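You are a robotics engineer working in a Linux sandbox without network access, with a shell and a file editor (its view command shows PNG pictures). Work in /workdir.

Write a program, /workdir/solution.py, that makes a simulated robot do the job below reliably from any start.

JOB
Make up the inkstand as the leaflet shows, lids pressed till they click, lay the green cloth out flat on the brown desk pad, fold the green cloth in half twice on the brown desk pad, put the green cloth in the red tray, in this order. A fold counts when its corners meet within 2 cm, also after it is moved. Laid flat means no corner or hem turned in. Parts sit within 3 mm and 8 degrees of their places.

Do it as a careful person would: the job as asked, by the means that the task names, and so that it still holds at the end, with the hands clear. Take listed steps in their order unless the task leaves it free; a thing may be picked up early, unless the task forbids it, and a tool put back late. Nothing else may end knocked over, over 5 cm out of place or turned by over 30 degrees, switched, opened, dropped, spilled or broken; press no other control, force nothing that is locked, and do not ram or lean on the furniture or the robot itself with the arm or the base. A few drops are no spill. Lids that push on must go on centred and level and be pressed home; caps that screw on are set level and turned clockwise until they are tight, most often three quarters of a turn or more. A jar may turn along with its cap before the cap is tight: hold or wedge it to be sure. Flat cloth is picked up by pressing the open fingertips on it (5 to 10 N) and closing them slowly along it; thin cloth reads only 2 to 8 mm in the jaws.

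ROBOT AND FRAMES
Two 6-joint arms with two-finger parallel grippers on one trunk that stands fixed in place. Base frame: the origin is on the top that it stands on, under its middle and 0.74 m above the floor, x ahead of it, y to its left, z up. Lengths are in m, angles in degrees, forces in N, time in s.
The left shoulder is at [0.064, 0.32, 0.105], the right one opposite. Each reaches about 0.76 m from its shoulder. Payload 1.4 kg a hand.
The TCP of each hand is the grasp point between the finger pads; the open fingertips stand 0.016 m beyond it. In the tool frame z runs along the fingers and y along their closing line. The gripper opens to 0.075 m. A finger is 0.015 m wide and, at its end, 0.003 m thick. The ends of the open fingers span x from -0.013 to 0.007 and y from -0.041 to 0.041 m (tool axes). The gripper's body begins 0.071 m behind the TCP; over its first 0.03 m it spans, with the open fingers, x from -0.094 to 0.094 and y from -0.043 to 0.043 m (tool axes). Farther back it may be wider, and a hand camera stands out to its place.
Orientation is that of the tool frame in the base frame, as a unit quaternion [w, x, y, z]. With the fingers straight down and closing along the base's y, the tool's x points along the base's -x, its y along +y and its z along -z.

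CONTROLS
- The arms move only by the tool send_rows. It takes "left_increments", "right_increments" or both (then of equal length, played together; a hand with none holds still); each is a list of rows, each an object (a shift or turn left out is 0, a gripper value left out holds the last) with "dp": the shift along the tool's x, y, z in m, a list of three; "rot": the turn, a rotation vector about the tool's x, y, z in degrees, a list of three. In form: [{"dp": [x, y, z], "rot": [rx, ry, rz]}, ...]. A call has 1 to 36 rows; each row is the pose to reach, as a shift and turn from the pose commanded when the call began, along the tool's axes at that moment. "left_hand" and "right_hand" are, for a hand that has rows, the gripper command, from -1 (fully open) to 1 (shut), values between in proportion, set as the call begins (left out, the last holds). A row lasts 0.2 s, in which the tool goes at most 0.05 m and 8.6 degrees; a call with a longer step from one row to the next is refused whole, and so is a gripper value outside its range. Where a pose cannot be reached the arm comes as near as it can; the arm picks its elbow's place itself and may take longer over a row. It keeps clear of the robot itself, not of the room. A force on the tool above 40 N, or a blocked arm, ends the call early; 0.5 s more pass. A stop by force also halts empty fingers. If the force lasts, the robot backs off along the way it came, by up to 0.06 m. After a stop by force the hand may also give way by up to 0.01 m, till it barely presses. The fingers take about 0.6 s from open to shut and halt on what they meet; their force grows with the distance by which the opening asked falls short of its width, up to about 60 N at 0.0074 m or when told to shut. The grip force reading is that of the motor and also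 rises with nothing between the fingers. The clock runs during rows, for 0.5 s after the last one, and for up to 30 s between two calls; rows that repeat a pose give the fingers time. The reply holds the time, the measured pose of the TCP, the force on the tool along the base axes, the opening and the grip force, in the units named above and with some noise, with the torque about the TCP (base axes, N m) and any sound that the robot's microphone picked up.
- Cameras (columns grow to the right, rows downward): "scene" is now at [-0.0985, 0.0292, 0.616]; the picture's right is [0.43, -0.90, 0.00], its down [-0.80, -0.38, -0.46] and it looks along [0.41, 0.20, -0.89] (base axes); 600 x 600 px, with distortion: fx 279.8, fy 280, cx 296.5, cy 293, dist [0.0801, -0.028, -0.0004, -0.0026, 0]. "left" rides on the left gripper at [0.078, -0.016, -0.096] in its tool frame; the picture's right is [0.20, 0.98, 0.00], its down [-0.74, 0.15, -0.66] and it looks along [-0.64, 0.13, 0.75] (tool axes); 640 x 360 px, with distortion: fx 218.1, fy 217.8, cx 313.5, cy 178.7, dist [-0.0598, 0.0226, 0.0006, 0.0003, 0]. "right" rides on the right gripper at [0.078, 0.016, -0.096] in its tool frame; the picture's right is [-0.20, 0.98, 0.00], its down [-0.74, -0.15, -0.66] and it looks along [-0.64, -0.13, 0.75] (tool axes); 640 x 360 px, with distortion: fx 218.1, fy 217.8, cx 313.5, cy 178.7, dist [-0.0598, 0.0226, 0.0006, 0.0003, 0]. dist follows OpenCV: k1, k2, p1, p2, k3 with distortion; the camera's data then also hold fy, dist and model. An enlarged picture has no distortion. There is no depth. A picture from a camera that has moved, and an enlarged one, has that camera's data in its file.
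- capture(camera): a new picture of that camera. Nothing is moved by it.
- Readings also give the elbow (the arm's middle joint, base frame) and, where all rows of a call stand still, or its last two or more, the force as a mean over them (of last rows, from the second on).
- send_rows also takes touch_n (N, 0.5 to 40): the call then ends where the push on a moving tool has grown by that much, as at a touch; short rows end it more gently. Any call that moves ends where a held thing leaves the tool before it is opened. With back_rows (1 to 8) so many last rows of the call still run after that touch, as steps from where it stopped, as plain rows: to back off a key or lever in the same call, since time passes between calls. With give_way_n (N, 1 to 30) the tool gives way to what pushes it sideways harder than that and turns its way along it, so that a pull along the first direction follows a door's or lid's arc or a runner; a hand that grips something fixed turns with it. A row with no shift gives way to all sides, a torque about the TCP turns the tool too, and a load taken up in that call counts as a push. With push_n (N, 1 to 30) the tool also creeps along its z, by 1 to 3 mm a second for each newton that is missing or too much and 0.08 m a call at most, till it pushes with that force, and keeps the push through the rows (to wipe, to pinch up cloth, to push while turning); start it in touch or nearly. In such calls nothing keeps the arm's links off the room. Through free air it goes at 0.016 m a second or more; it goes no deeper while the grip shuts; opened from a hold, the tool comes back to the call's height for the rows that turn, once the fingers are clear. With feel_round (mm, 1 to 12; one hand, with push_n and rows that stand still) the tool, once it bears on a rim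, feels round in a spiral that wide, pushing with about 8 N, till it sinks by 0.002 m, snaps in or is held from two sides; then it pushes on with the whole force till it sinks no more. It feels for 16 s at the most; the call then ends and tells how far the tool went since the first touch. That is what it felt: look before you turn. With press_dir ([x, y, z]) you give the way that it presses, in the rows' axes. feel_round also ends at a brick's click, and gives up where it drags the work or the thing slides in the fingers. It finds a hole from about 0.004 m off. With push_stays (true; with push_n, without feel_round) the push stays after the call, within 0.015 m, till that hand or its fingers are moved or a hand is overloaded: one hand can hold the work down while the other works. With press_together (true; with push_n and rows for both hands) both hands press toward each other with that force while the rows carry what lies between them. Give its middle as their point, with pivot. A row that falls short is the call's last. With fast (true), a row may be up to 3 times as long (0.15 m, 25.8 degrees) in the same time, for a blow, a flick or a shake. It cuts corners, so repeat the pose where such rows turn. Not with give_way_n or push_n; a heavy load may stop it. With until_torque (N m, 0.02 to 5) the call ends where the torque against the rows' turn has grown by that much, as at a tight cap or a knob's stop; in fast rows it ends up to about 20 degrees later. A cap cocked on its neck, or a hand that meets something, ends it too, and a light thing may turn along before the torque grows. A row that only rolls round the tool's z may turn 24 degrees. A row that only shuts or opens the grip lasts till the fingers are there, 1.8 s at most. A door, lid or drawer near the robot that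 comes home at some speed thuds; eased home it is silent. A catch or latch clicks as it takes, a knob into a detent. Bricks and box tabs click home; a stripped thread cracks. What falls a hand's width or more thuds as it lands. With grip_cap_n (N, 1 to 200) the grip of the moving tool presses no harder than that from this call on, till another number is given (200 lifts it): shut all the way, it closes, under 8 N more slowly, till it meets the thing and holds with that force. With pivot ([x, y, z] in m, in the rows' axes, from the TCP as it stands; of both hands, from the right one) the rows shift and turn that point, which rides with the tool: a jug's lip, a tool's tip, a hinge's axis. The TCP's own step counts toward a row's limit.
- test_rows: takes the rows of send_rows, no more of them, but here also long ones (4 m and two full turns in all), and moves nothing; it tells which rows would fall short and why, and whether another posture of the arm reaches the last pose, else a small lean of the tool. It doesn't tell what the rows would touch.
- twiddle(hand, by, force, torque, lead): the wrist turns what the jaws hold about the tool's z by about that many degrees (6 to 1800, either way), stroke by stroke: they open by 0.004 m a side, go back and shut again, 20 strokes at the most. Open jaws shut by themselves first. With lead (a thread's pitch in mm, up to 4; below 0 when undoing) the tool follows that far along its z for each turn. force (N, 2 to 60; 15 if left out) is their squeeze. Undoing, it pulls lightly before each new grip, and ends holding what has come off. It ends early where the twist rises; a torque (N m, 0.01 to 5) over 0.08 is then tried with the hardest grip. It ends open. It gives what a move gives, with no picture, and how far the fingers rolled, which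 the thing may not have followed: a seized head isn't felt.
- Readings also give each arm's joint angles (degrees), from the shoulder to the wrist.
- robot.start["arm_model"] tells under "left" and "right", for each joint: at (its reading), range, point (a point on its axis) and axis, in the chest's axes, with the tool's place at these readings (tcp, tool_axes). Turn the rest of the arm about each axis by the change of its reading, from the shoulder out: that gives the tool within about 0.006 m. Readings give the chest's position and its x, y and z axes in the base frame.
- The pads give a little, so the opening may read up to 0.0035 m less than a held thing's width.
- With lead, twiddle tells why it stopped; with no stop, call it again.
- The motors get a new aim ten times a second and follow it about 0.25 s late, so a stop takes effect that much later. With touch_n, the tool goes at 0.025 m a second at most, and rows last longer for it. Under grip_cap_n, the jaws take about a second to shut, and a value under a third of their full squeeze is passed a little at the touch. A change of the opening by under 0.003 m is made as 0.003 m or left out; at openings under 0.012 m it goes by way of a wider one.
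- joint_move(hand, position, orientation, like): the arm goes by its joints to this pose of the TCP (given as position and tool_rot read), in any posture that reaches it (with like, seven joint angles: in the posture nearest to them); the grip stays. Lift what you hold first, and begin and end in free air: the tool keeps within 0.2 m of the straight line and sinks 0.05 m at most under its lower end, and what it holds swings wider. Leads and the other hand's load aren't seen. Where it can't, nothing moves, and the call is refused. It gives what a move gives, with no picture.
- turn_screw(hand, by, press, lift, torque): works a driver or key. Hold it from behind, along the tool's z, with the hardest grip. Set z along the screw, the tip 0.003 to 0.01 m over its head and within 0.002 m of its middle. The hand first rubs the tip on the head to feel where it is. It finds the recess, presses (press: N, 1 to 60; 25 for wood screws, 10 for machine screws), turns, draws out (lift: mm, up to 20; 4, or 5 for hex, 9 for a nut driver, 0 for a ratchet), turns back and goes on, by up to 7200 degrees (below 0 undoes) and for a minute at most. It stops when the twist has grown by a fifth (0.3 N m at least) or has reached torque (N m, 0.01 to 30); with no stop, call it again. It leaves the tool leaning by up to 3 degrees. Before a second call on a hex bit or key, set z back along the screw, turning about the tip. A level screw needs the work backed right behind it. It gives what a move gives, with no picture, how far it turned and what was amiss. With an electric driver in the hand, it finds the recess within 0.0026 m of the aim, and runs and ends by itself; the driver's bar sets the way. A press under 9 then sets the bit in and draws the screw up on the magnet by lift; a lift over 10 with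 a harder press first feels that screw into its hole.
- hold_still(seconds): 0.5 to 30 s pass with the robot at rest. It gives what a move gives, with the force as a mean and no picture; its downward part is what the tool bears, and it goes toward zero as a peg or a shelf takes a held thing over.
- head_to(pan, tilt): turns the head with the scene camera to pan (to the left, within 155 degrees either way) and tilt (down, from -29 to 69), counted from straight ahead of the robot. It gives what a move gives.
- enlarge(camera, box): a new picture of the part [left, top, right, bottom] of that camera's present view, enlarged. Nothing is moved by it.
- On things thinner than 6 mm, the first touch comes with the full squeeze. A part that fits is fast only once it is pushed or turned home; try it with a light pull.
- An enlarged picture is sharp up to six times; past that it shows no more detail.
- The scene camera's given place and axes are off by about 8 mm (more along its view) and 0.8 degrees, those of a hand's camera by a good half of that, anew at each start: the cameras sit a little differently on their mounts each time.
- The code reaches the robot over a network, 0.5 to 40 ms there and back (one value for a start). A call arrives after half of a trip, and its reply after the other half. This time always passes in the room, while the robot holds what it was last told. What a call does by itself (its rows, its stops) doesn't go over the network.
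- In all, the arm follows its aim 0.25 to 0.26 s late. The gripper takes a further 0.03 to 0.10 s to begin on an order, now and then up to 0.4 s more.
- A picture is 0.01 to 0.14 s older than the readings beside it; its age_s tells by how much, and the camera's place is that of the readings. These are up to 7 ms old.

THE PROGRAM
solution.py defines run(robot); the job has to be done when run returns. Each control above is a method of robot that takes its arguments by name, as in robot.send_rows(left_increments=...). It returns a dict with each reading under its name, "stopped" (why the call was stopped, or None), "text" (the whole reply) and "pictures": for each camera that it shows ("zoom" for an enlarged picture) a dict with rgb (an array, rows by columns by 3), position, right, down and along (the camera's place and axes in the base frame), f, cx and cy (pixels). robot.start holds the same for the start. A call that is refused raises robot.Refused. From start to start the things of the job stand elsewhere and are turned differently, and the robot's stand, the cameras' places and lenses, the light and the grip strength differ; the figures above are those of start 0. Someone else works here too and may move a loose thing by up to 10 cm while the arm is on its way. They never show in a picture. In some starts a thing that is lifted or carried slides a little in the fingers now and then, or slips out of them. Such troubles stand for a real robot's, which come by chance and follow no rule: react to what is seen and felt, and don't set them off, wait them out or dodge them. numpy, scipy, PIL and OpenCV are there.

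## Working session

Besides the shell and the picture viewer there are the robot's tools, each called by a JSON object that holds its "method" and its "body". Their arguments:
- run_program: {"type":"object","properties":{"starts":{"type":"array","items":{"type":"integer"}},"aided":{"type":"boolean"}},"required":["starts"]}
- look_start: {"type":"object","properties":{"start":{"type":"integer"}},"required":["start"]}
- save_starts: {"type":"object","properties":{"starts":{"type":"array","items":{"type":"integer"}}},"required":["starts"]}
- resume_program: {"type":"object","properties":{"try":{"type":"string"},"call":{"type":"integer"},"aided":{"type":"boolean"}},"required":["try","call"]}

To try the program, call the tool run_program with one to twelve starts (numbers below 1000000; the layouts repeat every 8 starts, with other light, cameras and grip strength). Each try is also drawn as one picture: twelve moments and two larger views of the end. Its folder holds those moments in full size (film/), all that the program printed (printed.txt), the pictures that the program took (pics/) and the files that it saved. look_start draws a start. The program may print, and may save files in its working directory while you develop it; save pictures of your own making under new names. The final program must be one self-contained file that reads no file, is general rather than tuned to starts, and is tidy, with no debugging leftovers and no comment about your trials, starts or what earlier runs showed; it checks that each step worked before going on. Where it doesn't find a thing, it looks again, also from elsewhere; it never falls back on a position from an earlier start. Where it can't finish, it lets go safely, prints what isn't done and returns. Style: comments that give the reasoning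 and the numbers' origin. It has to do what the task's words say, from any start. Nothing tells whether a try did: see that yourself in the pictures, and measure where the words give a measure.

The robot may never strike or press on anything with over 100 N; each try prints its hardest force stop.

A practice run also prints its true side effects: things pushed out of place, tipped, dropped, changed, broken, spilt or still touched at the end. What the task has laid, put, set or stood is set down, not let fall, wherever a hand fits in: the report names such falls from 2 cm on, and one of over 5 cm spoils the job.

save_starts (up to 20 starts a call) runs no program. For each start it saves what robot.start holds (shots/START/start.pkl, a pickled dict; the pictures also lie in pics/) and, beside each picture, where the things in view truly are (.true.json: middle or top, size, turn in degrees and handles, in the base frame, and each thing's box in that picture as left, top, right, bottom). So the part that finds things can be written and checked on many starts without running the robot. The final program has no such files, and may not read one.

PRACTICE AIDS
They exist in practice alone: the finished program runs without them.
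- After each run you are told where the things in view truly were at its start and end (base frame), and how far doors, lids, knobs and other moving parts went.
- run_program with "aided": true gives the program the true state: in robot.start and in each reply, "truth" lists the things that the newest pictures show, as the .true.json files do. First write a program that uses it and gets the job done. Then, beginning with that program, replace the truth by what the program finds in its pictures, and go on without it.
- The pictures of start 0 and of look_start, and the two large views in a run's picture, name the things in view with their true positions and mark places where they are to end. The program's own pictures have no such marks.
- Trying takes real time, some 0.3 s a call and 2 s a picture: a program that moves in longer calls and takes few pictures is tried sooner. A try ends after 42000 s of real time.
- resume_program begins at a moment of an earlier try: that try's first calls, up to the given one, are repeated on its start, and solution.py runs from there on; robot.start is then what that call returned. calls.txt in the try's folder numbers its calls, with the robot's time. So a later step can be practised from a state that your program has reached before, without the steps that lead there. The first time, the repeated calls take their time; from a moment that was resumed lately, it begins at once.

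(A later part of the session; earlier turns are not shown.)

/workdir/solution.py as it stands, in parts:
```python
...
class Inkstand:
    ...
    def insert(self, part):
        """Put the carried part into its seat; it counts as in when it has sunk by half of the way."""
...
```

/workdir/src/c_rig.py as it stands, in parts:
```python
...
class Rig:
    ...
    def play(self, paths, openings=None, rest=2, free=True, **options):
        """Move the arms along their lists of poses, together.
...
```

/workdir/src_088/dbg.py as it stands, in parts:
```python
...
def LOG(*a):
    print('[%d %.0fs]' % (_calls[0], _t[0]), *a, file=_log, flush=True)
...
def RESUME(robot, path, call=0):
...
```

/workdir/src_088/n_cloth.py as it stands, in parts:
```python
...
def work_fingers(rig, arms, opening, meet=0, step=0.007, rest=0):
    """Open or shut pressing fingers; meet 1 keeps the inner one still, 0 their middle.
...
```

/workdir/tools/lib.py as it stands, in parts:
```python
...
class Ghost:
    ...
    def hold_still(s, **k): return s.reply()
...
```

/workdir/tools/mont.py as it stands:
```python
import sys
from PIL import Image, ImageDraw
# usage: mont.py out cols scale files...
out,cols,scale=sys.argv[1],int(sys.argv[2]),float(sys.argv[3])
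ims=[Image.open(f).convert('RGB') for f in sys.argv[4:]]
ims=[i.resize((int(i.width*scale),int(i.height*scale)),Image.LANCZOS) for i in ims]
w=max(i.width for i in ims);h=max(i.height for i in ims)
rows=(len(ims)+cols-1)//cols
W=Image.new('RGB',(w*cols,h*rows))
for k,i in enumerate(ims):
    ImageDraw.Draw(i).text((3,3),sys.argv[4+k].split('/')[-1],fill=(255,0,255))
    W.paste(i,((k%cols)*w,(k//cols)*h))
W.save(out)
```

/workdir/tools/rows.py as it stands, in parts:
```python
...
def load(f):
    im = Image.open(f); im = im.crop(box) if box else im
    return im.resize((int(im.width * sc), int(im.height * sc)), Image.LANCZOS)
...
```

```bash
cd /workdir && cat src/d_cal.py; cat runs/088_start36/log.txt | cut -c1-220 | tail -20; ls runs/088_start36 runs/088_start36/pics
```

```text
# ------------------------------------------------------------ calibration

DESK = Plan((-0.10, -0.42), (0.50, 0.82), 0.004)  # all of the desk that lies before the arms
GAZE = (30, 60)  # pan and tilt of the head that show it
PAD_SIDE = 0.42
PAD_OUTLINE = polygon(rectangle(0, 0, 0.0003, PAD_SIDE, PAD_SIDE), 70)
BROWN = np.array([1.0, -0.6, -0.4])  # the pad against the grey desk, in logarithms of red, green, blue


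def find_fingertips(shown, gone, local):
    """Pixels of the two open fingertips: what is dark in one picture and not in the other."""
    a, b = (blur(view.rgb[..., 0], 0.8) ** 2 + 1 for view in (shown, gone))
    b *= np.median(a / b)
    dark = a < 0.35 * b
    if dark.sum() < 500:
        return None
    cover = cv2.resize((b - a) / np.maximum(b - np.median(a[dark]), 900), None, fx=3, fy=3, interpolation=cv2.INTER_CUBIC)
    labels, count = ndimage.label(ndimage.binary_opening(cover > 0.5, iterations=3))
    if count < 2:
        return None
    tips = []
    for label in 1 + np.argsort(np.bincount(labels.ravel())[1:])[-2:]:
        rays = local.rays((np.argwhere(labels == label)[:, ::-1] + 0.5) / 3 - 0.5)
        points = local.p - rays * (local.p[0] / rays[:, :1])  # on the plane of the two fingers
        end = points[:, 2].max()
        tips.append([0.0, points[points[:, 2] > end - 0.0015, 1].mean(), end])
    tips = np.array(sorted(tips, key=lambda tip: tip[1]))
    plausible = abs(tips[0, 2] - tips[1, 2]) < 0.003 and 0.06 < tips[1, 1] - tips[0, 1] < 0.1
    return local.project(tips) if plausible else None


def learn_fingertips(arm):
    """Tie the hand's camera to its fingers. The hand must be open over a bright, plain ground."""
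    around = np.array([[x, y, z] for x in (-0.004, 0.016) for y in (-0.052, 0.052) for z in (0.0, 0.03)])
    arm.grip(FULL_OPENING)
    shown = arm.look(around)
    arm.grip(0.004)
    gone = arm.look(around)
    arm.grip(FULL_OPENING)
    pixels = find_fingertips(shown, gone, arm.from_tool(shown))
    if pixels is None:
        return False
    # Where a finger's outline ends, measured against cameras calibrated by turning the wrist.
    tips = np.array([[0.0056, s * (shown.width / 2 + 0.00155), TIP] for s in (-1, 1)])
    arm.rig.model.observe(arm.unknowns[1:], lambda x: (arm.from_tool(shown, x).project(tips) - pixels).ravel() / 0.5)
    return True


def pad_alone(view, where, hidden):
    """A copy of a view with only the pad left on bare desk, and the mask of what hides its edge.

    The wooden rims of desk and trays have the pad's tint, only stronger, and would catch the outline.
    """
    hue = hues(view)
    inner = view.project(placed(at(Plan((-0.2, -0.2), (0.2, 0.2), 0.005).xy, 0.0), where))
    inner = inner[view.inside(inner) & (sample(hidden, inner) == 0)]
    if len(inner) < 100:
        return view, np.ones_like(hidden)
    pad = opened((length(hue - commonest(sample(hue, inner), 0.04)) < 0.08) & (hidden == 0), 2.5)
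    labels = ndimage.label(pad)[0]
    pad &= np.isin(labels, labels[opened(pad, 6)])
    ring = grown(pad, 8) & ~grown(pad, 3) & (view.rgb[..., 1] > np.median(view.rgb[pad, 1]))
    desk = length(hue - commonest(hue[ring], 0.04)) < 0.12
    on_edge = opened(~pad & ~desk, 2.5) & grown(pad, 3)
    alone = copy.copy(view)
    alone.rgb = np.where(grown(pad, 5)[..., None], view.rgb, np.median(view.rgb[ring & desk], 0))
    return alone, np.maximum(hidden, grown(on_edge, 4))


def learn_from(arm, poses, name, outline, tint, strong):
    """Fit the arm's errors to its views, from these poses, of a thing of known shape; returns how many served.

    The clearest view is taken in first, which leaves the doubtful ones less play to settle on a wrong edge.
    """
    model, sights, used = arm.rig.model, [], 0
    for pose in poses:
        if arm.ease(pose) > 0.2:
            arm.go(*pose)
            view, play = arm.look(), 'play %d' % len(model.slots)
            model.add(play, 0.0, PLAY_SD)
            hidden = np.maximum(arm.fingers_in(view), behind(view, np.r_[FOOT_PLATE, POLE], 0.015))
            sights.append((arm.unknowns + [play, name], *(pad_alone(view, model[name], hidden) if name == 'pad' else (view, hidden))))

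    def fitted(names, view, hidden):
        return EdgeFit(view, lambda x: arm.camera(view, x).project(placed(outline, x[27:])), *model.belief(names), tint, hidden, strong)

    for sight in sorted(sights, key=lambda sight: -fitted(*sight).clarity):
        fit = fitted(*sight)
        DEBUG_FIT('learn ' + name, fit)
        if fit.count >= 40 and fit.share > 0.45 and fit.surprise < 10 * fit.share:
            model.observe(sight[0], lambda x, fit=fit: fit.misfit(x) / 0.5)
            used += 1
    return used


def learn_pad(rig):
    """Find the desk pad from the head and fit the head camera to its square."""
    where, score = locate(rig.look(), PAD_OUTLINE, 0.0, BROWN, 0.15, DESK, np.arange(-45, 45, 1.5))
    if score < 0.25:
        return False
    view = rig.look(placed(rectangle(0, 0, 0, PAD_SIDE, PAD_SIDE), where), 12)
    sd = [0.015, 0.015, 2.0]
    shown, hidden = pad_alone(view, where, np.zeros(view.rgb.shape[:2], np.float32))
    fit = EdgeFit(shown, lambda x: rig.head_camera(view, x).project(placed(PAD_OUTLINE, x[9:])),
                  np.r_[np.zeros(9), where], np.diag(np.r_[HEAD_CAMERA_SD, sd] ** 2), BROWN, hidden, 0.15)
    DEBUG_FIT('pad %.2f' % score, fit)
    if fit.share < 0.5:
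        return False
    rig.model.add('pad', fit.x[9:], sd)
    rig.model.observe(['head camera', 'pad'], lambda x: fit.misfit(x) / 0.5)
    return True


TRAY_OUTLINE = polygon(rectangle(0, 0, 0, 0.218, 0.218), 40)  # as much of its red floor as the rim leaves in view
TRAY_RIM = np.c_[polygon(rectangle(0, 0, 0.012, 0.233, 0.233), 18)[:, 0], np.full(72, 0.010)]
# Poses (x, y from the pad's middle, z, yaw, pitch, roll) that show a hand the pad's edges with all joints turned.
PAD_VIEWS = {'left': [(0.13, 0.06, 0.13, -85, 0, 0), (-0.02, -0.11, 0.15, -100, 10, 0), (0.11, -0.09, 0.14, -45, 5, 0),
                      (0.16, 0.04, 0.09, 0, 0, -45), (0.11, 0.09, 0.16, 30, 0, 0)],
             'right': [(0.13, -0.18, 0.12, 85, 15, 0), (0.0, -0.25, 0.15, 120, 5, 0), (0.13, -0.26, 0.10, 140, 0, -15),
                       (0.12, -0.15, 0.22, 60, 30, 0), (0.14, -0.05, 0.12, 60, 30, 0), (0.15, -0.13, 0.09, 0, 0, 45),
                       (0.08, -0.17, 0.14, 10, 5, 15)]}
ASIDE = {'left': ([0.31, 0.44, 0.20], 25.0), 'right': ([0.36, -0.25, 0.16], 10.0)}  # out of the head's sight of the pad


def find_tray(rig):
    """The place of the red tray, whose rim the hands keep clear of from then on."""
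    for pan in (None, 0, -30):
        if pan is not None:
            rig.turn_head(pan, GAZE[1])
        where, score = locate(rig.look(), TRAY_OUTLINE, 0.013, np.array([0.6, -1.0, 0.4]), 0.3, DESK, np.arange(-45, 45, 2.0))
        LOG('tray', where, score, TRUTH.get('red tray', [{}])[0].get('centre'))
        if score > 0.3:
            break
    else:
        raise Trouble('the red tray is not to be found')
    if pan is not None:
        rig.turn_head(*GAZE)
    rig.obstacles['tray'] = carried(TRAY_RIM, pose_of(where))
    return where


def find_brink(rig):
    """The x of the desk's front edge, where its bright rim gives way to the floor."""
    pad = rig.model['pad']
    plan = Plan(pad[:2] + [PAD_SIDE / 2 + 0.01, -0.17], pad[:2] + [PAD_SIDE / 2 + 0.10, 0.15], 0.0005)
    light = np.median(plan.picture(rig.look(at(plan.xy, 0.0)), 0.0)[0][..., 0], axis=1) ** 2
    return plan.xy[ndimage.gaussian_filter1d(light, 2, order=1).argmin(), 0, 0]


def step_aside(rig, arms=None):
    for arm in arms or (rig.right, rig.left):
        if length(arm.tips - ASIDE[arm.side][0]) > 0.01:
            arm.go(*arm.lean(*ASIDE[arm.side]))


def beside_pad(rig, height):
    """Balls that fill the front of the desk to the left of the pad, where the parts tray stands."""
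    plan = Plan((0.04, PAD_SIDE / 2 + 0.035), (0.21, 0.50), 0.04)
    spots = placed(at(plan.xy.reshape(-1, 2), height - 0.035), rig.model['pad'])
    return np.c_[spots, np.full(len(spots), 0.035)]


def calibrate_arm(arm, heap):
    """Show the hand its fingertips over bare spots of the pad, and then the pad from many sides."""
    pad = arm.rig.model['pad']
    spots = [placed([x, -MIRROR[arm.side] * y, 0.035], pad) for y in (0.11, 0.15, 0.05) for x in (0.14, 0.07, 0.0)]
    for spot in sorted(spots, key=lambda spot: -min(length(heap.rim - spot[:2]).min(), 0.08))[:3]:
        arm.go(*arm.lean(spot, arm.outward(spot)))
        if learn_fingertips(arm):
            break
        LOG('no fingertips')
    else:
        raise Trouble('the %s camera does not see its fingers' % arm.side)
    poses = [(placed([x, y, z], pad), down(*angles)) for x, y, z, *angles in PAD_VIEWS[arm.side]]
    used = learn_from(arm, poses, 'pad', PAD_OUTLINE, BROWN, 0.15)
    step_aside(arm.rig, [arm])
    if used < 3:
        raise Trouble('the %s camera does not see the pad' % arm.side)


def calibrate(rig):
    """The readings are off by up to 2 cm and 6 degrees; the pad's square serves to find out by how much."""
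    for pan in (0, 15, -15):
        rig.turn_head(GAZE[0] + pan, GAZE[1])
        if learn_pad(rig):
            break
    else:
        raise Trouble('the desk pad is not to be found')
    rig.obstacles['parts tray'] = beside_pad(rig, 0.135)  # as high as a pen stands
    rig.left.move(*rig.left.raised(rig.left.goal, max(0, 0.19 - rig.left.tips[2])))
    step_aside(rig)
    find_tray(rig)
    heap = Patch(rig)
    rig.obstacles['heap'] = np.array([[*heap.middle, 0.0, 0.09]])
    for arm in (rig.right, rig.left):
        calibrate_arm(arm, heap)
    del rig.obstacles['heap']
[4 1s] fit 1 pad 0.67 n 189 share 0.82 surprise 0.8 rms 0.06
[8 8s] tray [ 0.288 -0.112  7.   ] 0.8422996997833252 [0.287, -0.12, 0.011]
[16 17s] no fingertips
[22 22s] no fingertips
[28 28s] no fingertips
runs/088_start36:
calls.txt
d001_pad.jpg
film
film.png
log.txt
pics
printed.txt
solution.py

runs/088_start36/pics:
000_left.json
000_left.png
000_right.json
000_right.png
000_scene.json
000_scene.png
002_scene.json
002_scene.png
003_scene.json
003_scene.png
004_zoom.json
004_zoom.png
009_scene.json
009_scene.png
010_scene.json
010_scene.png
011_zoom.json
011_zoom.png
015_zoom.json
015_zoom.png
017_zoom.json
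017_zoom.png
022_zoom.json
022_zoom.png
024_zoom.json
024_zoom.png
029_zoom.json
029_zoom.png
031_zoom.json
031_zoom.png
```

```bash
cd /workdir && grep -h "scoop" runs/088_*/log.txt | grep -v TROUBLE | cut -c1-150 | awk '{print $4,$5,$7}' | sort | uniq -c; grep -n -B6 -A2 "lower half" runs/088_start38/log.txt | cut -c1-260
```

```text
      1 [0.0, 0.0017] 0.025
      1 [0.0014, 0.0016] 0.025
      1 [0.0014, 0.0017] 0.025
      6 [0.0015, 0.0015] 0.025
      1 [0.0015, 0.0017] 0.025
      4 [0.0015, 0.0018] 0.025
      1 [0.0015, 0.002] 0.025
      1 [0.0016, 0.0007] 0.025
      1 [0.0016, 0.0014] 0.025
      9 [0.0016, 0.0016] 0.025
      1 [0.0016, 0.0018] 0.025
      1 [0.0016, 0.0023] 0.025
      1 [0.0017, 0.0013] 0.025
      2 [0.0017, 0.0015] 0.025
     10 [0.0017, 0.0017] 0.025
      3 [0.0018, 0.0016] 0.025
      2 [0.0018, 0.0018] 0.025
      1 [0.0018, 0.002] 0.025
      1 [0.0019, 0.0023] 0.025
      1 [0.002, 0.0015] 0.025
      1 [0.002, 0.002] 0.025
      4 [0.0021, 0.0021] 0.025
      1 [0.0027, 0.0029] 0.025
      1 [0.0029, 0.0029] 0.025
      1 [0.0029, 0.0035] 0.025
      1 [0.003, 0.003] 0.025
      1 [0.0031, 0.0029] 0.025
      1 [0.0031, 0.0034] 0.025
190-[576 1021s] ends [0.442  0.0422 0.4493 0.3554]
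191-[592 1039s] scoop [0.0017, 0.0017] under 0.025 [[(0.0017, 52.8), (0.0017, 52.6)]]
192-[594 1039s] CLOTH 57 held area 1.02 [[0.155, 0.029, 0.001], [0.142, 0.335, 0.004], [0.441, 0.347, 0.029], [0.452, 0.062, 0.012]] 0.98 0.029 {}
193-[594 1039s] lead 0.012730975328365784 0.2664459485364537 (0.023066677985298045, 0.0265415531117425)
194-[598 1053s] CLOTH 58 half area 0.65 [[0.374, 0.017, 0.001], [0.398, 0.31, 0.024], [0.26, 0.353, 0.081], [0.268, 0.066, 0.061]] 0.64 0.081 {}
195-[598 1053s] half None
196:[598 1053s] TROUBLE the lower half does not lie smooth ['fold_once']
197-[607 1070s] tray [  0.264  -0.144 -15.   ] 0.8193933963775635 [0.269, -0.143, 0.011]
198-[609 1070s] CLOTH 59 p area 0.66 [[0.392, 0.013, 0.001], [0.386, 0.308, 0.024], [0.282, 0.338, 0.01], [0.293, 0.035, 0.001]] 0.65 0.024 {}
```

```bash
cd /workdir && python3 tools/mont.py pics/a.png 2 0.8 runs/088_start36/pics/0{15,17,22,24,29,31}_zoom.png; ls runs/088_start38/d05[4-9]*; python3 tools/mont.py pics/b.png 3 0.8 runs/088_start38/d05[2345789]*; grep -h "scoop" runs/088_*/log.txt | grep -v TROUBLE | cut -c1-150 | awk '{print $8,$9,$10,$11}' | sort | uniq -c | sort -k3 | head -70 | tr '\n' ';'
```

```text
runs/088_start38/d054_p.jpg
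runs/088_start38/d055_p.jpg
runs/088_start38/d056_scoop.jpg
runs/088_start38/d057_held.jpg
runs/088_start38/d058_half.jpg
runs/088_start38/d059_p.jpg
      1 [[(0.0, 40.9), (0.0017, 53.2)]];      1 [[(0.002, 47.0), (0.002, 19.9)]];      1 [[(0.0016, 47.5), (0.0016, 60.0)]];      1 [[(0.0014, 51.4), (0.0017, 52.2)]];      1 [[(0.0018, 51.4), (0.002, 51.9)]];      1 [[(0.0016, 51.6), (0.0016, 52.0)]];      1 [[(0.0018, 51.7), (0.0016, 51.7)]];      1 [[(0.0014, 51.8), (0.0016, 51.6)]];      1 [[(0.0016, 51.8), (0.0016, 51.7)]];      1 [[(0.0017, 51.8), (0.0017, 51.8)]];      1 [[(0.0031, 51.9), (0.0034, 51.9)]];      1 [[(0.0016, 52.0), (0.0016, 51.8)]];      1 [[(0.0016, 52.0), (0.0016, 51.9)]];      1 [[(0.0017, 52.0), (0.0017, 51.6)]];      1 [[(0.0018, 52.1), (0.0016, 51.6)]];      1 [[(0.0016, 52.5), (0.0016, 52.4)]];      1 [[(0.0021, 52.5), (0.0021, 53.3)]];      1 [[(0.0017, 52.6), (0.0013, 53.2)]];      1 [[(0.0017, 52.6), (0.0017, 53.1)]];      1 [[(0.0017, 52.8), (0.0017, 52.6)]];      1 [[(0.0017, 52.8), (0.0017, 53.3)]];      1 [[(0.0031, 52.8), (0.0029, 53.3)]];      1 [[(0.0018, 52.9), (0.0018, 53.0)]];      1 [[(0.0021, 52.9), (0.0021, 52.6)]];      1 [[(0.0016, 53.0), (0.0018, 52.6)]];      1 [[(0.0015, 53.0), (0.0018, 52.8)]];      1 [[(0.0017, 53.1), (0.0017, 52.7)]];      1 [[(0.0015, 53.1), (0.0018, 53.1)]];      1 [[(0.0017, 53.2), (0.0017, 53.3)]];      1 [[(0.0017, 53.4), (0.0017, 53.2)]];      1 [[(0.003, 53.4), (0.003, 53.3)]];      1 [[(0.0029, 53.7), (0.0035, 16.3)]];      1 [[(0.0016, 53.9), (0.0014, 54.6)]];      1 [[(0.0016, 54.0), (0.0016, 54.0)]];      1 [[(0.0021, 54.2), (0.0021, 54.5)]];      1 [[(0.0016, 54.3), (0.0016, 53.9)]];      1 [[(0.0019, 55.5), (0.0023, 14.5)]];      1 [[(0.0015, 55.8), (0.0015, 55.8)]];      1 [[(0.0015, 55.8),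 (0.0018, 55.7)]];      1 [[(0.0015, 55.9), (0.0015, 56.2)]];      1 [[(0.0017, 55.9), (0.0015, 56.2)]];      1 [[(0.0015, 56.0), (0.0015, 56.3)]];      2 [[(0.0015, 56.1), (0.0015, 55.9)]];      1 [[(0.0015, 56.1), (0.0015, 56.4)]];      1 [[(0.0017, 56.1), (0.0017, 56.3)]];      1 [[(0.0018, 56.1), (0.0018, 55.9)]];      1 [[(0.0015, 56.1), (0.0018, 56.3)]];      1 [[(0.0015, 56.1), (0.002, 55.7)]];      1 [[(0.002, 56.2), (0.0015, 55.8)]];      1 [[(0.0027, 56.3), (0.0029, 55.9)]];      1 [[(0.0017, 56.6), (0.0015, 55.6)]];      1 [[(0.0029, 57.5), (0.0029, 58.1)]];      1 [[(0.0017, 58.0), (0.0017, 57.9)]];      1 [[(0.0015, 58.0), (0.0017, 58.0)]];      1 [[(0.0021, 58.0), (0.0021, 17.7)]];      1 [[(0.0016, 59.7), (0.0016, 59.9)]];      1 [[(0.0016, 60.1), (0.0007, 59.6)]];      1 [[(0.0018, 60.1), (0.0016, 60.2)]];      1 [[(0.0016, 60.3), (0.0023, 60.5)]];
```

View /workdir/pics/a.png

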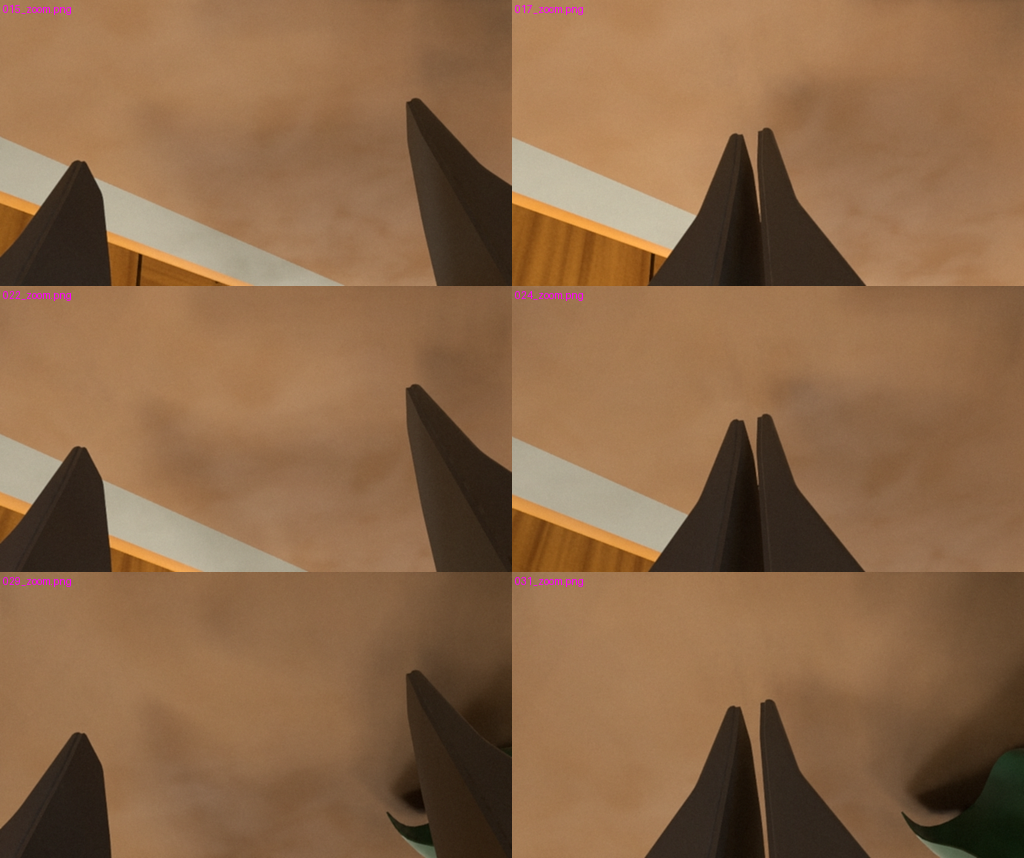

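View /workdir/pics/b.png

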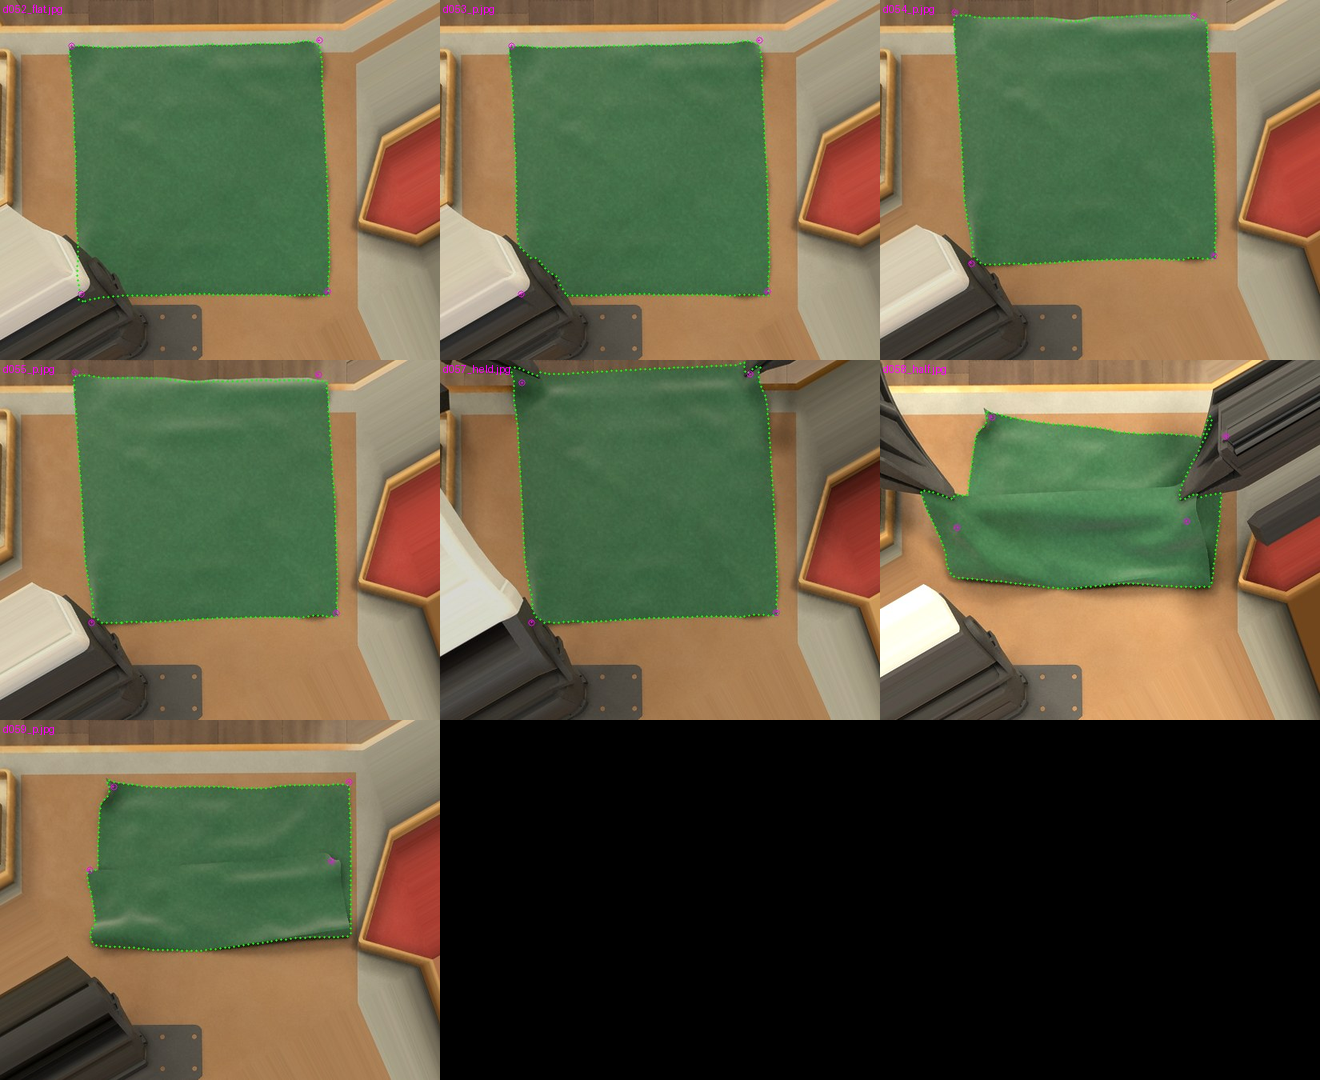

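```bash
cd /workdir && cat tools/lib.py; cat tools/rounds.py; grep "CLOTH" runs/088_start38/log.txt | cut -c1-190 | sed -n 1,32p; grep -n "" runs/088_start38/calls.txt | sed -n '530,540p' | cut -c1-150
```

```text
import glob, os, pickle, json, sys
os.makedirs('/tmp/w', exist_ok=True); os.chdir('/tmp/w')
for f in sorted(glob.glob('/workdir/src/[a-y]_*.py')) + ['/workdir/src/dbg.py']:
    exec(compile(open(f).read(), f, 'exec'))
def loadpic(path):
    d = json.load(open(path[:-4] + '.json')); d['rgb'] = np.array(Image.open(path).convert('RGB')); return d
class Fake:
    Refused = Exception
    def __init__(s, start): s.start = start
def offline(mark):
    d = pickle.load(open('/workdir/runs/' + mark, 'rb')); rig = Rig(Fake(d['start'])); m = rig.model
    m.slots, m.x, m.prior, m.sd, m.cov = d['model']; rig.head.__dict__ = d['head']
    for a, s in zip((rig.left, rig.right), d['arms']):
        a.aim, a.opening, a.mount, a.lens.__dict__ = s; a.read = a.aim
    return rig, d['extra']
def show(ims, cols, name='m'):
    h = max(i.shape[0] for i in ims); w = max(i.shape[1] for i in ims); rows = -(-len(ims) // cols)
    W = np.zeros((h * rows, w * cols, 3), np.uint8)
    for k, i in enumerate(ims):
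        i = np.clip(i, 0, 255); i = np.dstack([i] * 3) if i.ndim == 2 else i
        W[k // cols * h:k // cols * h + i.shape[0], k % cols * w:k % cols * w + i.shape[1]] = i
    Image.fromarray(W).save('/workdir/pics/%s.png' % name)
def replayed(run, mark, back=0):
    """rig + Patch from the last head zoom taken before the mark"""
    rig, _ = offline('%s/mark_%s.pkl' % (run, mark)); d = pickle.load(open('/workdir/runs/%s/mark_%s.pkl' % (run, mark), 'rb')); rig.__dict__.update(d['more'])
    return rig, d
def patch_from(rig, path, z=0.002):
    rig.look = lambda *a: rig.adopt(View(loadpic(path)))
    return Patch(rig, z)
def patch_jpg(f):
    im = np.zeros(CLOTH_PLAN.xy.shape[:2] + (3,), np.float32); im[...] = (170, 120, 80)
    im[::-1, ::-1][30:480, 70:620] = np.array(Image.open(f))
    marks = grown((im[..., 2] > im[..., 1] + 15) | (im[..., 1] > 175), 2)
    rgb = cv2.inpaint(im.astype(np.uint8), marks.astype(np.uint8), 2, cv2.INPAINT_TELEA).astype(np.float32)
    m = ndimage.binary_opening(rgb[..., 1] > 1.03 * rgb[..., 0] + 2, iterations=1); m = ndimage.binary_fill_holes(ndimage.binary_closing(largest(m, m), iterations=2))
    P = Patch.__new__(Patch); P.trace(m, rgb[..., 1]); P.rgb = rgb; return P
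class Ghost:
    """kinematic stand-in for the robot"""
    Refused = Exception
    def __init__(s, rig): s.rig, s.start, s.t, s.least = rig, rig.robot.start, 0, 9; s.pose = {a.side: a.aim for a in rig.arms}
    def reply(s):
        r = dict(text='', stopped=None)
        for k, (p, R) in s.pose.items():
            r[k + '_position'], r[k + '_tool_rot'], r[k + '_width'], r[k + '_ft_force'] = p, np.roll(Rotation.from_matrix(R).as_quat(), 1), 0.002, [0, 0, 0]
        return r
    def hold_still(s, **k): return s.reply()
    def send_rows(s, **kw):
        start = dict(s.pose); n = max(len(kw.get(k + '_increments', [])) for k in start); s.t += 0.5 + 0.2 * n
        for i in range(n):
            for k, (p, R) in start.items():
                if k + '_increments' in kw: r = kw[k + '_increments'][i]; s.pose[k] = (p + R @ r['dp'], R @ turn(r['rot']))
            P = [Posture(a, a.truly(s.pose[a.side])) for a in s.rig.arms]
            v = np.r_[P[0].room, P[1].room, P[0].apart(P[1])]
            if v.min() < s.least:
                import traceback; s.least = v.min(); s.where = ([x.name for x in traceback.extract_stack()][2:-2], i, n, int(v.argmin()))
        return s.reply()
def ghostly(run):
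    global SHOWP, SEE, HANDS, SAVE
    rig, d = replayed(run, 'cal'); rig.robot = Ghost(rig); rig.look = lambda *a: None
    SHOWP = SEE = SAVE = lambda *a: None; HANDS = lambda rig: np.zeros((2, 2))
    return rig
"""rounds.py cols scale run_start[:from:to] ...: the picture at the beginning of each spreading round, with what was done"""
import sys, re, glob
from PIL import Image, ImageDraw
cols, sc, ims = int(sys.argv[1]), float(sys.argv[2]), []
for a in sys.argv[3:]:
    run, lo, hi = (a.split(':') + ['0', '999'])[:3]; L = open('/workdir/runs/%s/log.txt' % run).read().split('\n'); out = []
    idx = [i for i, l in enumerate(L) if 'MARK spread' in l]
    for n, (i, j) in enumerate(zip(idx, idx[1:] + [len(L)])):
        k = int(re.search(r'CLOTH (\d+) p', L[i - 1])[1]); t = '\n'.join(L[i:j])
        what = 'FLAT' if 'MARK flat' in t else 'pull' if 'option' in t else 'hang' if ' ends ' in t else 'slide'
        q = re.search(r'CLOTH (\d+) q', t); f = glob.glob('/workdir/runs/%s/d%03d_*' % (run, int(q[1]) if q and what == 'pull' else k))[0]
        im = Image.open(f).crop((50, 0, 510, 430)); im = im.resize((int(im.width * sc), int(im.height * sc)), Image.LANCZOS)
        ImageDraw.Draw(im).text((2, im.height - 12), '%s #%d c%s %s%s' % (run.split('start')[1], n, L[i][1:].split()[0], what, ' !' if 'TROUBLE' in t else ''), fill=(255, 255, 255)); out.append(im)
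    ims += out[int(lo):int(hi)]
w, h = ims[0].size; W = Image.new('RGB', (w * cols, h * -(-len(ims) // cols)))
for k, i in enumerate(ims): W.paste(i, (k % cols * w, k // cols * h))
W.save('/workdir/pics/m.png'); print(W.size)
[230 345s] CLOTH 26 p area 0.17 [[0.276, 0.157, 0.006], [0.256, 0.236, 0.001], [0.128, 0.3, 0.001], [0.152, 0.144, 0.001]] 0.18 0.092 {}
[241 369s] CLOTH 27 p area 0.19 [[0.394, 0.131, 0.011], [0.37, 0.2, 0.001], [0.216, 0.262, 0.003], [0.229, 0.122, 0.001]] 0.18 0.083 {}
[241 369s] CLOTH 28 q area 0.19 [[0.394, 0.131, 0.011], [0.37, 0.2, 0.001], [0.216, 0.262, 0.003], [0.229, 0.122, 0.001]] 0.18 0.083 {}
[286 461s] CLOTH 29 p area 0.33 [[0.134, 0.029, 0.001], [0.44, 0.035, 0.001], [0.47, 0.039, -0.099], [0.404, 0.056, 0.001]] 0.37 0.026 {}
[297 484s] CLOTH 30 p area 0.42 [[0.076, 0.128, 0.001], [0.373, 0.12, 0.001], [0.48, 0.115, -0.027], [0.34, 0.145, 0.001]] 0.44 0.026 {}
[308 506s] CLOTH 31 p area 0.43 [[0.015, 0.139, 0.001], [0.31, 0.145, 0.001], [0.427, 0.144, 0.002], [0.277, 0.168, 0.001]] 0.43 0.028 {}
[308 506s] CLOTH 32 q area 0.43 [[0.015, 0.139, 0.001], [0.31, 0.145, 0.001], [0.427, 0.144, 0.002], [0.277, 0.168, 0.001]] 0.43 0.028 {}
[322 533s] CLOTH 33 p area 0.43 [[0.016, 0.139, 0.001], [0.317, 0.148, 0.001], [0.43, 0.147, 0.001], [0.283, 0.17, 0.001]] 0.43 0.027 {}
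[322 533s] CLOTH 34 q area 0.43 [[0.016, 0.139, 0.001], [0.317, 0.148, 0.001], [0.43, 0.147, 0.001], [0.283, 0.17, 0.001]] 0.43 0.027 {}
[357 603s] CLOTH 35 p area 0.54 [[0.427, 0.225, 0.005], [0.395, 0.092, 0.001], [0.19, 0.115, 0.001], [0.241, 0.209, 0.008]] 0.52 0.034 {}
[357 603s] CLOTH 36 q area 0.54 [[0.427, 0.225, 0.005], [0.395, 0.092, 0.001], [0.19, 0.115, 0.001], [0.241, 0.209, 0.008]] 0.52 0.034 {}
[394 683s] CLOTH 37 p area 0.72 [[0.452, 0.141, 0.001], [0.151, 0.063, 0.001], [0.098, 0.286, 0.027], [0.382, 0.284, 0.001]] 0.7 0.032 {}
[408 712s] CLOTH 38 p area 0.75 [[0.418, 0.102, 0.002], [0.108, 0.077, 0.001], [0.103, 0.314, 0.026], [0.38, 0.281, 0.001]] 0.73 0.026 {}
[408 712s] CLOTH 39 q area 0.75 [[0.418, 0.102, 0.002], [0.108, 0.077, 0.001], [0.103, 0.314, 0.026], [0.38, 0.281, 0.001]] 0.73 0.026 {}
[444 789s] CLOTH 40 p area 0.96 [[0.148, 0.035, 0.001], [0.119, 0.299, 0.001], [0.402, 0.384, 0.003], [0.456, 0.077, -0.003]] 0.94 0.015 {}
[459 818s] CLOTH 41 p area 0.96 [[0.106, 0.052, 0.001], [0.105, 0.325, 0.001], [0.4, 0.376, 0.003], [0.417, 0.066, 0.001]] 0.96 0.014 {}
[464 828s] CLOTH 43 flat area 1.00 [[0.106, 0.052, 0.001], [0.105, 0.325, 0.001], [0.4, 0.376, 0.003], [0.417, 0.066, 0.001]] 0.96 0.014 {}
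[466 828s] CLOTH 44 p area 0.96 [[0.106, 0.052, 0.001], [0.105, 0.325, 0.001], [0.4, 0.376, 0.003], [0.417, 0.066, 0.001]] 0.96 0.014 {}
[481 856s] CLOTH 45 p area 0.95 [[0.152, 0.042, 0.001], [0.155, 0.319, 0.001], [0.458, 0.356, -0.004], [0.458, 0.045, -0.008]] 0.95 0.014 {}
[496 881s] CLOTH 46 p area 0.93 [[0.159, 0.036, 0.001], [0.155, 0.321, 0.001], [0.458, 0.356, -0.004], [0.459, 0.045, -0.018]] 0.95 0.016 {}
[515 908s] CLOTH hang [[0.165, 0.01, 0.063], [0.164, 0.304, 0.033], [0.181, 0.321, 0.344], [0.199, 0.066, 0.332]] 0.17 0.344 {}
[524 929s] CLOTH 49 p area 0.78 [[0.221, 0.016, 0.001], [0.192, 0.321, 0.004], [0.474, 0.356, -0.048], [0.448, 0.054, -0.073]] 0.8 0.009 {}
[539 959s] CLOTH 50 p area 1.00 [[0.105, 0.041, 0.001], [0.102, 0.348, 0.004], [0.412, 0.36, 0.009], [0.419, 0.051, 0.001]] 0.99 0.009 {}
[544 968s] CLOTH 52 flat area 1.03 [[0.105, 0.041, 0.001], [0.102, 0.348, 0.004], [0.412, 0.36, 0.009], [0.419, 0.051, 0.001]] 0.99 0.009 {}
[546 968s] CLOTH 53 p area 1.00 [[0.105, 0.041, 0.001], [0.102, 0.348, 0.004], [0.412, 0.36, 0.009], [0.419, 0.051, 0.001]] 0.99 0.009 {}
[561 996s] CLOTH 54 p area 1.00 [[0.151, 0.032, 0.001], [0.141, 0.336, 0.004], [0.454, 0.356, 0.005], [0.45, 0.057, -0.001]] 0.98 0.009 {}
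[576 1021s] CLOTH 55 p area 0.98 [[0.154, 0.029, 0.001], [0.142, 0.335, 0.004], [0.454, 0.356, 0.005], [0.451, 0.052, -0.013]] 0.98 0.008 {}
[594 1039s] CLOTH 57 held area 1.02 [[0.155, 0.029, 0.001], [0.142, 0.335, 0.004], [0.441, 0.347, 0.029], [0.452, 0.062, 0.012]] 0.98 0.029 {}
[598 1053s] CLOTH 58 half area 0.65 [[0.374, 0.017, 0.001], [0.398, 0.31, 0.024], [0.26, 0.353, 0.081], [0.268, 0.066, 0.061]] 0.64 0.081 {}
[609 1070s] CLOTH 59 p area 0.66 [[0.392, 0.013, 0.001], [0.386, 0.308, 0.024], [0.282, 0.338, 0.01], [0.293, 0.035, 0.001]] 0.65 0.024 {}
[611 1070s] CLOTH 60 p area 0.66 [[0.392, 0.013, 0.001], [0.386, 0.308, 0.024], [0.282, 0.338, 0.01], [0.293, 0.035, 0.001]] 0.65 0.024 {}
[627 1100s] CLOTH 61 p area 0.65 [[0.461, 0.044, -0.004], [0.446, 0.34, 0.023], [0.339, 0.366, 0.01], [0.361, 0.063, 0.001]] 0.64 0.023 {}
530:530 941.4 s send_rows
531:531 942.7 s send_rows
532:532 947.0 s send_rows
533:533 948.4 s send_rows
534:534 950.5 s send_rows
535:535 952.3 s send_rows
536:536 955.9 s send_rows
537:537 958.8 s send_rows
538:538 958.8 s capture
539:539 959.0 s enlarge
540:540 963.8 s send_rows
```

```bash
cd /workdir && cat > /tmp/t30.py <<'E'
import sys, os, json; sys.path.insert(0,'/workdir'); sys.path.insert(0,'/workdir/tools'); os.chdir('/tmp')
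from solution import *
from PIL import Image
def V(f):
    d=json.load(open(f+'.json')); d['rgb']=np.array(Image.open(f+'.png').convert('RGB')); return d
print({k:v for k,v in V('/workdir/runs/088_start36/pics/015_zoom').items() if k!='rgb'})
E
python3 /tmp/t30.py; cat tools/replay.py
```

```text
{'position': [0.2701, 0.0372, 0.1281], 'right': [-0.7002, 0.7121, 0.0506], 'down': [0.434, 0.3683, 0.8223], 'along': [0.5669, 0.5977, -0.5668], 'f': 659.7, 'cx': 323.3, 'cy': 274.7, 'age_s': 0.139}
exec(open('/workdir/tools/lib.py').read())
os.system('rm -f /tmp/w/d*.jpg')
LOG=lambda *a:None
def replay(run):
    d = pickle.load(open('/workdir/runs/%s/mark_cal.pkl'%run, 'rb')); rig = Rig(Fake(d['start']))
    fs=[f for f in sorted(glob.glob('/workdir/runs/%s/pics/*.png'%run)) if '000_' not in f]
    rig.shoot=lambda *a: View(loadpic(fs.pop(0)))
    rig.head=rig.shoot()
    learn_pad(rig)
    for arm in (rig.right,rig.left):
        arm.grip=arm.go=lambda *a,**k:None; arm.ease=lambda *a:1
        while arm.side not in fs[2]: fs.pop(0)
        ok=learn_fingertips(arm)
        n=len(list(itertools.takewhile(lambda f: arm.side in f, fs))); n=min(n,len(PAD_VIEWS[arm.side])-(arm.side=='left' and 'skip view' in open('/workdir/runs/%s/log.txt'%run).read()))
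        learn_from(arm,[(0,0)]*n,'pad',PAD_OUTLINE,BROWN,0.15)
        print(ok,'|',end=' ')
    print('\n    ',(rig.model['left arm']/ARM_SD).round(1),'pad',rig.model['pad'])
    return rig
if __name__=='__main__':
    def DEBUG_FIT(name,fit,old=DEBUG_FIT):
        old(name,fit); print('%d/%.2f/%.1f'%(fit.count,fit.share,fit.surprise),end=' ')
    for r in sys.argv[1:]:
        print(r[-2:],end=' '); replay(r)
```

```bash
cd /workdir && grep -h "pinched" runs/088_*/log.txt | awk '{print $4}' | sort | uniq -c | tr '\n' ';'; echo; grep -h "pinched" runs/078_*/log.txt | awk '{print $4}' | sort | uniq -c | tr '\n' ';'; echo; ls runs | grep 087; cut -c1-250 runs/087_*/log.txt | head -60; ls src/*.txt; sed -n '/^def main/,$p' runs/087_*/solution.py | tail -40
```

```text
      8 0.0;      1 0.0007;      1 0.0009;      1 0.001;      1 0.0013;      2 0.0014;      1 0.0015;      5 0.0016;      9 0.0017;      9 0.0018;      3 0.0019;     15 0.002;      8 0.0021;      6 0.0022;     20 0.0023;      3 0.0024;      6 0.0025;      4 0.0026;      6 0.0027;      3 0.0032;      1 0.0036;      2 0.0037;      2 0.0039;      1 0.004;      1 0.0066;      1 0.0069;
     16 0.0;      1 0.001;      2 0.0015;      7 0.0016;      4 0.0017;     19 0.0018;     11 0.0019;     11 0.002;     10 0.0021;      5 0.0022;      9 0.0023;      3 0.0024;      7 0.0026;      2 0.0027;      1 0.0028;      2 0.0029;      1 0.003;      1 0.0031;      1 0.0033;      1 0.0035;      1 0.0043;      1 0.0049;      1 0.0086;      1 0.0098;      1 0.01;      1 0.0105;
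087_start26
[677 1138s] CLOTH 1 p area 1.00 [[0.104, 0.354, 0.001], [0.126, 0.054, 0.011], [0.423, 0.045, 0.001], [0.413, 0.361, 0.005]] 0.98 0.013 {}
[680 1142s] W empty 0.0030 0.002 0.1
[683 1146s] W empty 0.0020 0.002 0.1
[686 1149s] W empty 0.0010 0.0 41.0
[689 1153s] W empty 0.0004 0.0 41.7
[692 1156s] W empty 0.0000 0.0 41.8
[700 1169s] W 11 0.0106 0.1
[702 1172s] W ridge 0.0040 0.0036 1.2
[706 1175s] W ridge 0.0030 0.0023 0.1
[710 1178s] W ridge 0.0020 0.0023 1.2
[714 1192s] W ridge 0.0010 0.002 7.8
[718 1204s] W ridge 0.0004 0.002 10.4
[722 1208s] W ridge 0.0000 0.0017 54.2
[725 1212s] W 0.002
[726 1212s] W cap 5 0.002 6.5
[727 1214s] W cap 5 0.002 6.2
[729 1220s] W 0.002
[730 1222s] W cap 10 0.002 29.9
[731 1223s] W cap 10 0.002 29.3
[733 1225s] W 0.002
[734 1226s] W cap 20 0.002 20.6
[735 1227s] W cap 20 0.002 20.7
[737 1229s] W 0.0017
[738 1230s] W cap 40 0.0017 32.5
[739 1232s] W cap 40 0.0017 32.6
src/exp_cal.txt
src/exp_cloth.txt
src/exp_drape.txt
src/exp_f2.txt
src/exp_flat.txt
src/exp_flip.txt
src/exp_fold2.txt
src/exp_ink.txt
src/exp_knot.txt
src/exp_probe.txt
src/exp_release.txt
src/exp_scoop.txt
src/exp_sfold.txt
src/exp_soft.txt
src/exp_trial.txt
src/exp_wipe.txt
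src/old_n_cloth.txt
src/old_x_tmp.txt
TN = {'inkwell': 'inkwell', 'lid': 'inkwell lid', 'socket': 'pen socket', 'shaker': 'sand shaker', 'pen': 'desk pen'}
def ERR(part, where):
    c = placed([0, 0, part.height / 2], where); ts = TRUTH.get(TN[part.kind])
    if not ts: return ''
    t = min(ts, key=lambda t: length(t['centre'] - c))
    return 'err %s tilt %s' % (((c - t['centre']) * 1000).round(1), t.get('tilt')) + (' yaw %.1f' % wrap(where[2] - t['yaw'], 90) if part.kind == 'inkwell' else '')
def TRUE(part, seat=False):
    ts = TRUTH.get(TN[part.kind])
    if not ts: return ''
    if not seat: return [(t['centre'], t.get('tilt')) for t in ts]
    b = TRUTH['inkstand base'][0]
    cs = [placed([k * part.slot, 0, part.home + part.height / 2], [*b['centre'][:2], b['yaw']]) for k in (1, -1)]
    t, c = min(((t, cs[0]) for t in ts), key=lambda u: length(u[0]['centre'] - u[1]))
    return 'off %s tilt %s' % (((t['centre'] - c) * 1000).round(), t.get('tilt'))
def SPREAD(tag):
    if not TRUTH: return
    c = CORNERS(); LOG('SPREAD', tag, '%.0f' % (1000 * cdist(c, c).max()), ((c - c.mean(0)) * 1000).round().astype(int).tolist(), c.mean(0).round(3), TRUTH['green cloth'][0].get('top_z'))
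def run(robot):
    import traceback
    try: main(robot)
    except Exception as e: LOG('FAILED', repr(e), [(f.name, f.lineno) for f in traceback.extract_tb(e.__traceback__)][1:])
def START():
    return int(os.getcwd().split('start')[-1]) if 'start' in os.getcwd() else 0
def main(robot):
    rig, _ = RESUME(robot, '/workdir/runs/078_start26/mark_spread674.pkl')
    arm = rig.right; patch = inspect(rig)
    def read(tag):
        r = rig.robot.hold_still(seconds=0.5); LOG('W', tag, r['right_width'], r['right_finger_force'])
    for o in (0.003, 0.002, 0.001, 0.0004, 0.0):
        arm.grip(0.012, grip_cap_n=200); arm.grip(o, grip_cap_n=200); read('empty %.4f' % o)
    stance = Stance(arm, np.array([0.25, 0.12]), 0, 10, 1, 0)
    arm.yaw, arm.tilt, arm.inner, arm.opening = stance.yaw, (stance.pitch, 0, 0), stance.inner, GATHER
    set_down(rig, {arm: (at(stance.spot, 0.08), stance.open.pose[1])}, 7)
    work_fingers(rig, [arm], 0.011, 1, 0.012, cap=200); read('11')
    for o in (0.004, 0.003, 0.002, 0.001, 0.0004, 0.0):
        arm.grip(o, grip_cap_n=200, free=False); read('ridge %.4f' % o); NEAR(rig, 'near', arm.tips, 0.03)
        with contextlib.suppress(Trouble): arm.grip(0.011, free=False)
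    for cap in (5, 10, 20, 40):
        arm.grip(0, 1, grip_cap_n=cap, free=False); LOG('W', arm.width); read('cap %d' % cap); read('cap %d' % cap)
        with contextlib.suppress(Trouble): arm.grip(0.011, free=False)
```

```bash
cd /workdir && cat > src/exp_soft.txt <<'E'
def main(robot):
    rig, _ = RESUME(robot, '/workdir/runs/078_start26/mark_spread674.pkl')
    def read(tag):
        r = rig.robot.hold_still(seconds=0.5); LOG('W', tag, [(r[a + '_width'], r[a + '_finger_force']) for a in ('right', 'left')])
    for arm in rig.arms: arm.inner = 1
    for meet in (1, 0):
      for o in (0.004, 0.003, 0.0025, 0.002, 0.0016, 0.0012, 0.0008):
        rig.play({a: [a.goal] * 2 for a in rig.arms}, {a: 0.023 for a in rig.arms}, rest=0)
        work_fingers(rig, rig.arms, o, meet * 0.3, 0.012); w = [a.width for a in rig.arms]
        read('empty meet %d %.4f %s' % (meet, o, w))
E
tools/b.sh src/exp_soft.txt; cat tools/b.sh
```

```text
#!/bin/bash
cd /workdir/src; cat [a-y]_*.py dbg.py ${1:-exp.py} > ../solution.py; python3 -m py_compile ../solution.pycat: src/exp_soft.txt: No such file or directory
```

{"method": "resume_program", "body": {"try": "078_start26", "call": 674, "aided": true}}

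```text
start 26: the program ran to its end; ended at 1137 s after 0 calls; force stops 0; side effects: none; picture: runs/090_start26/film.png
truly, at the start (base frame, m): inkstand base middle [0.108, 0.549, 0.015], turned 91.0 degrees; inkwell middle [0.267, 0.623, 0.027], turned 97.0 degrees; pen socket middle [0.364, 0.516, 0.022], turned 92.0 degrees; desk pen middle [0.344, 0.465, 0.066], turned 92.0 degrees; inkwell middle [0.339, 0.625, 0.027], turned 88.0 degrees; pen socket middle [0.249, 0.513, 0.022], turned 92.0 degrees; desk pen middle [0.272, 0.463, 0.066], turned 92.0 degrees; sand shaker middle [0.307, 0.515, 0.028], turned 92.0 degrees; inkwell lid middle [0.341, 0.565, 0.015], turned 92.0 degrees; inkwell lid middle [0.269, 0.563, 0.015], turned 92.0 degrees; green cloth middle [0.185, 0.217, 0.025], its own corners [[0.276, 0.157, 0.006], [0.256, 0.236, 0.001], [0.128, 0.3, 0.001], [0.152, 0.144, 0.001]], 18% lying open; brown desk pad top [0.2, 0.215, 0.0], turned 90.0 degrees; red tray inside top [0.275, -0.128, 0.005], turned 69.0 degrees; red tray middle [0.275, -0.128, 0.011], turned 69.0 degrees; inkstand leaflet middle [-0.145, 0.495, 0.133], turned 89.0 degrees; inkstand parts tray middle [0.306, 0.549, 0.019], turned 92.0 degrees
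truly, at the end (base frame, m): inkstand base middle [0.108, 0.549, 0.015], turned 91.0 degrees; inkwell middle [0.11, 0.5, 0.034], turned 91.0 degrees; pen socket middle [0.106, 0.648, 0.029], turned 91.0 degrees; desk pen middle [0.112, 0.451, 0.079], turned 151.0 degrees; inkwell middle [0.108, 0.596, 0.034], turned 91.0 degrees; pen socket middle [0.112, 0.451, 0.029], turned 113.0 degrees; desk pen middle [0.106, 0.645, 0.079], turned 137.0 degrees; sand shaker middle [0.109, 0.549, 0.035], turned 89.0 degrees; inkwell lid middle [0.108, 0.596, 0.056], turned 123.0 degrees; inkwell lid middle [0.11, 0.5, 0.056], turned 157.0 degrees; green cloth middle [0.261, 0.201, 0.002], its own corners [[0.104, 0.354, 0.001], [0.126, 0.054, 0.011], [0.423, 0.045, 0.001], [0.413, 0.361, 0.005]], 98% lying open; brown desk pad top [0.2, 0.215, 0.0], turned 90.0 degrees; red tray inside top [0.275, -0.128, 0.005], turned 69.0 degrees; inkstand parts tray middle [0.306, 0.549, 0.019], turned 92.0 degrees; red tray middle [0.275, -0.128, 0.011], turned 69.0 degrees
```

```bash
cd /workdir && tools/b.sh exp_soft.txt; tail -5 solution.py
```

```text
    for meet in (1, 0):
      for o in (0.004, 0.003, 0.0025, 0.002, 0.0016, 0.0012, 0.0008):
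        rig.play({a: [a.goal] * 2 for a in rig.arms}, {a: 0.023 for a in rig.arms}, rest=0)
        work_fingers(rig, rig.arms, o, meet * 0.3, 0.012); w = [a.width for a in rig.arms]
        read('empty meet %d %.4f %s' % (meet, o, w))
```

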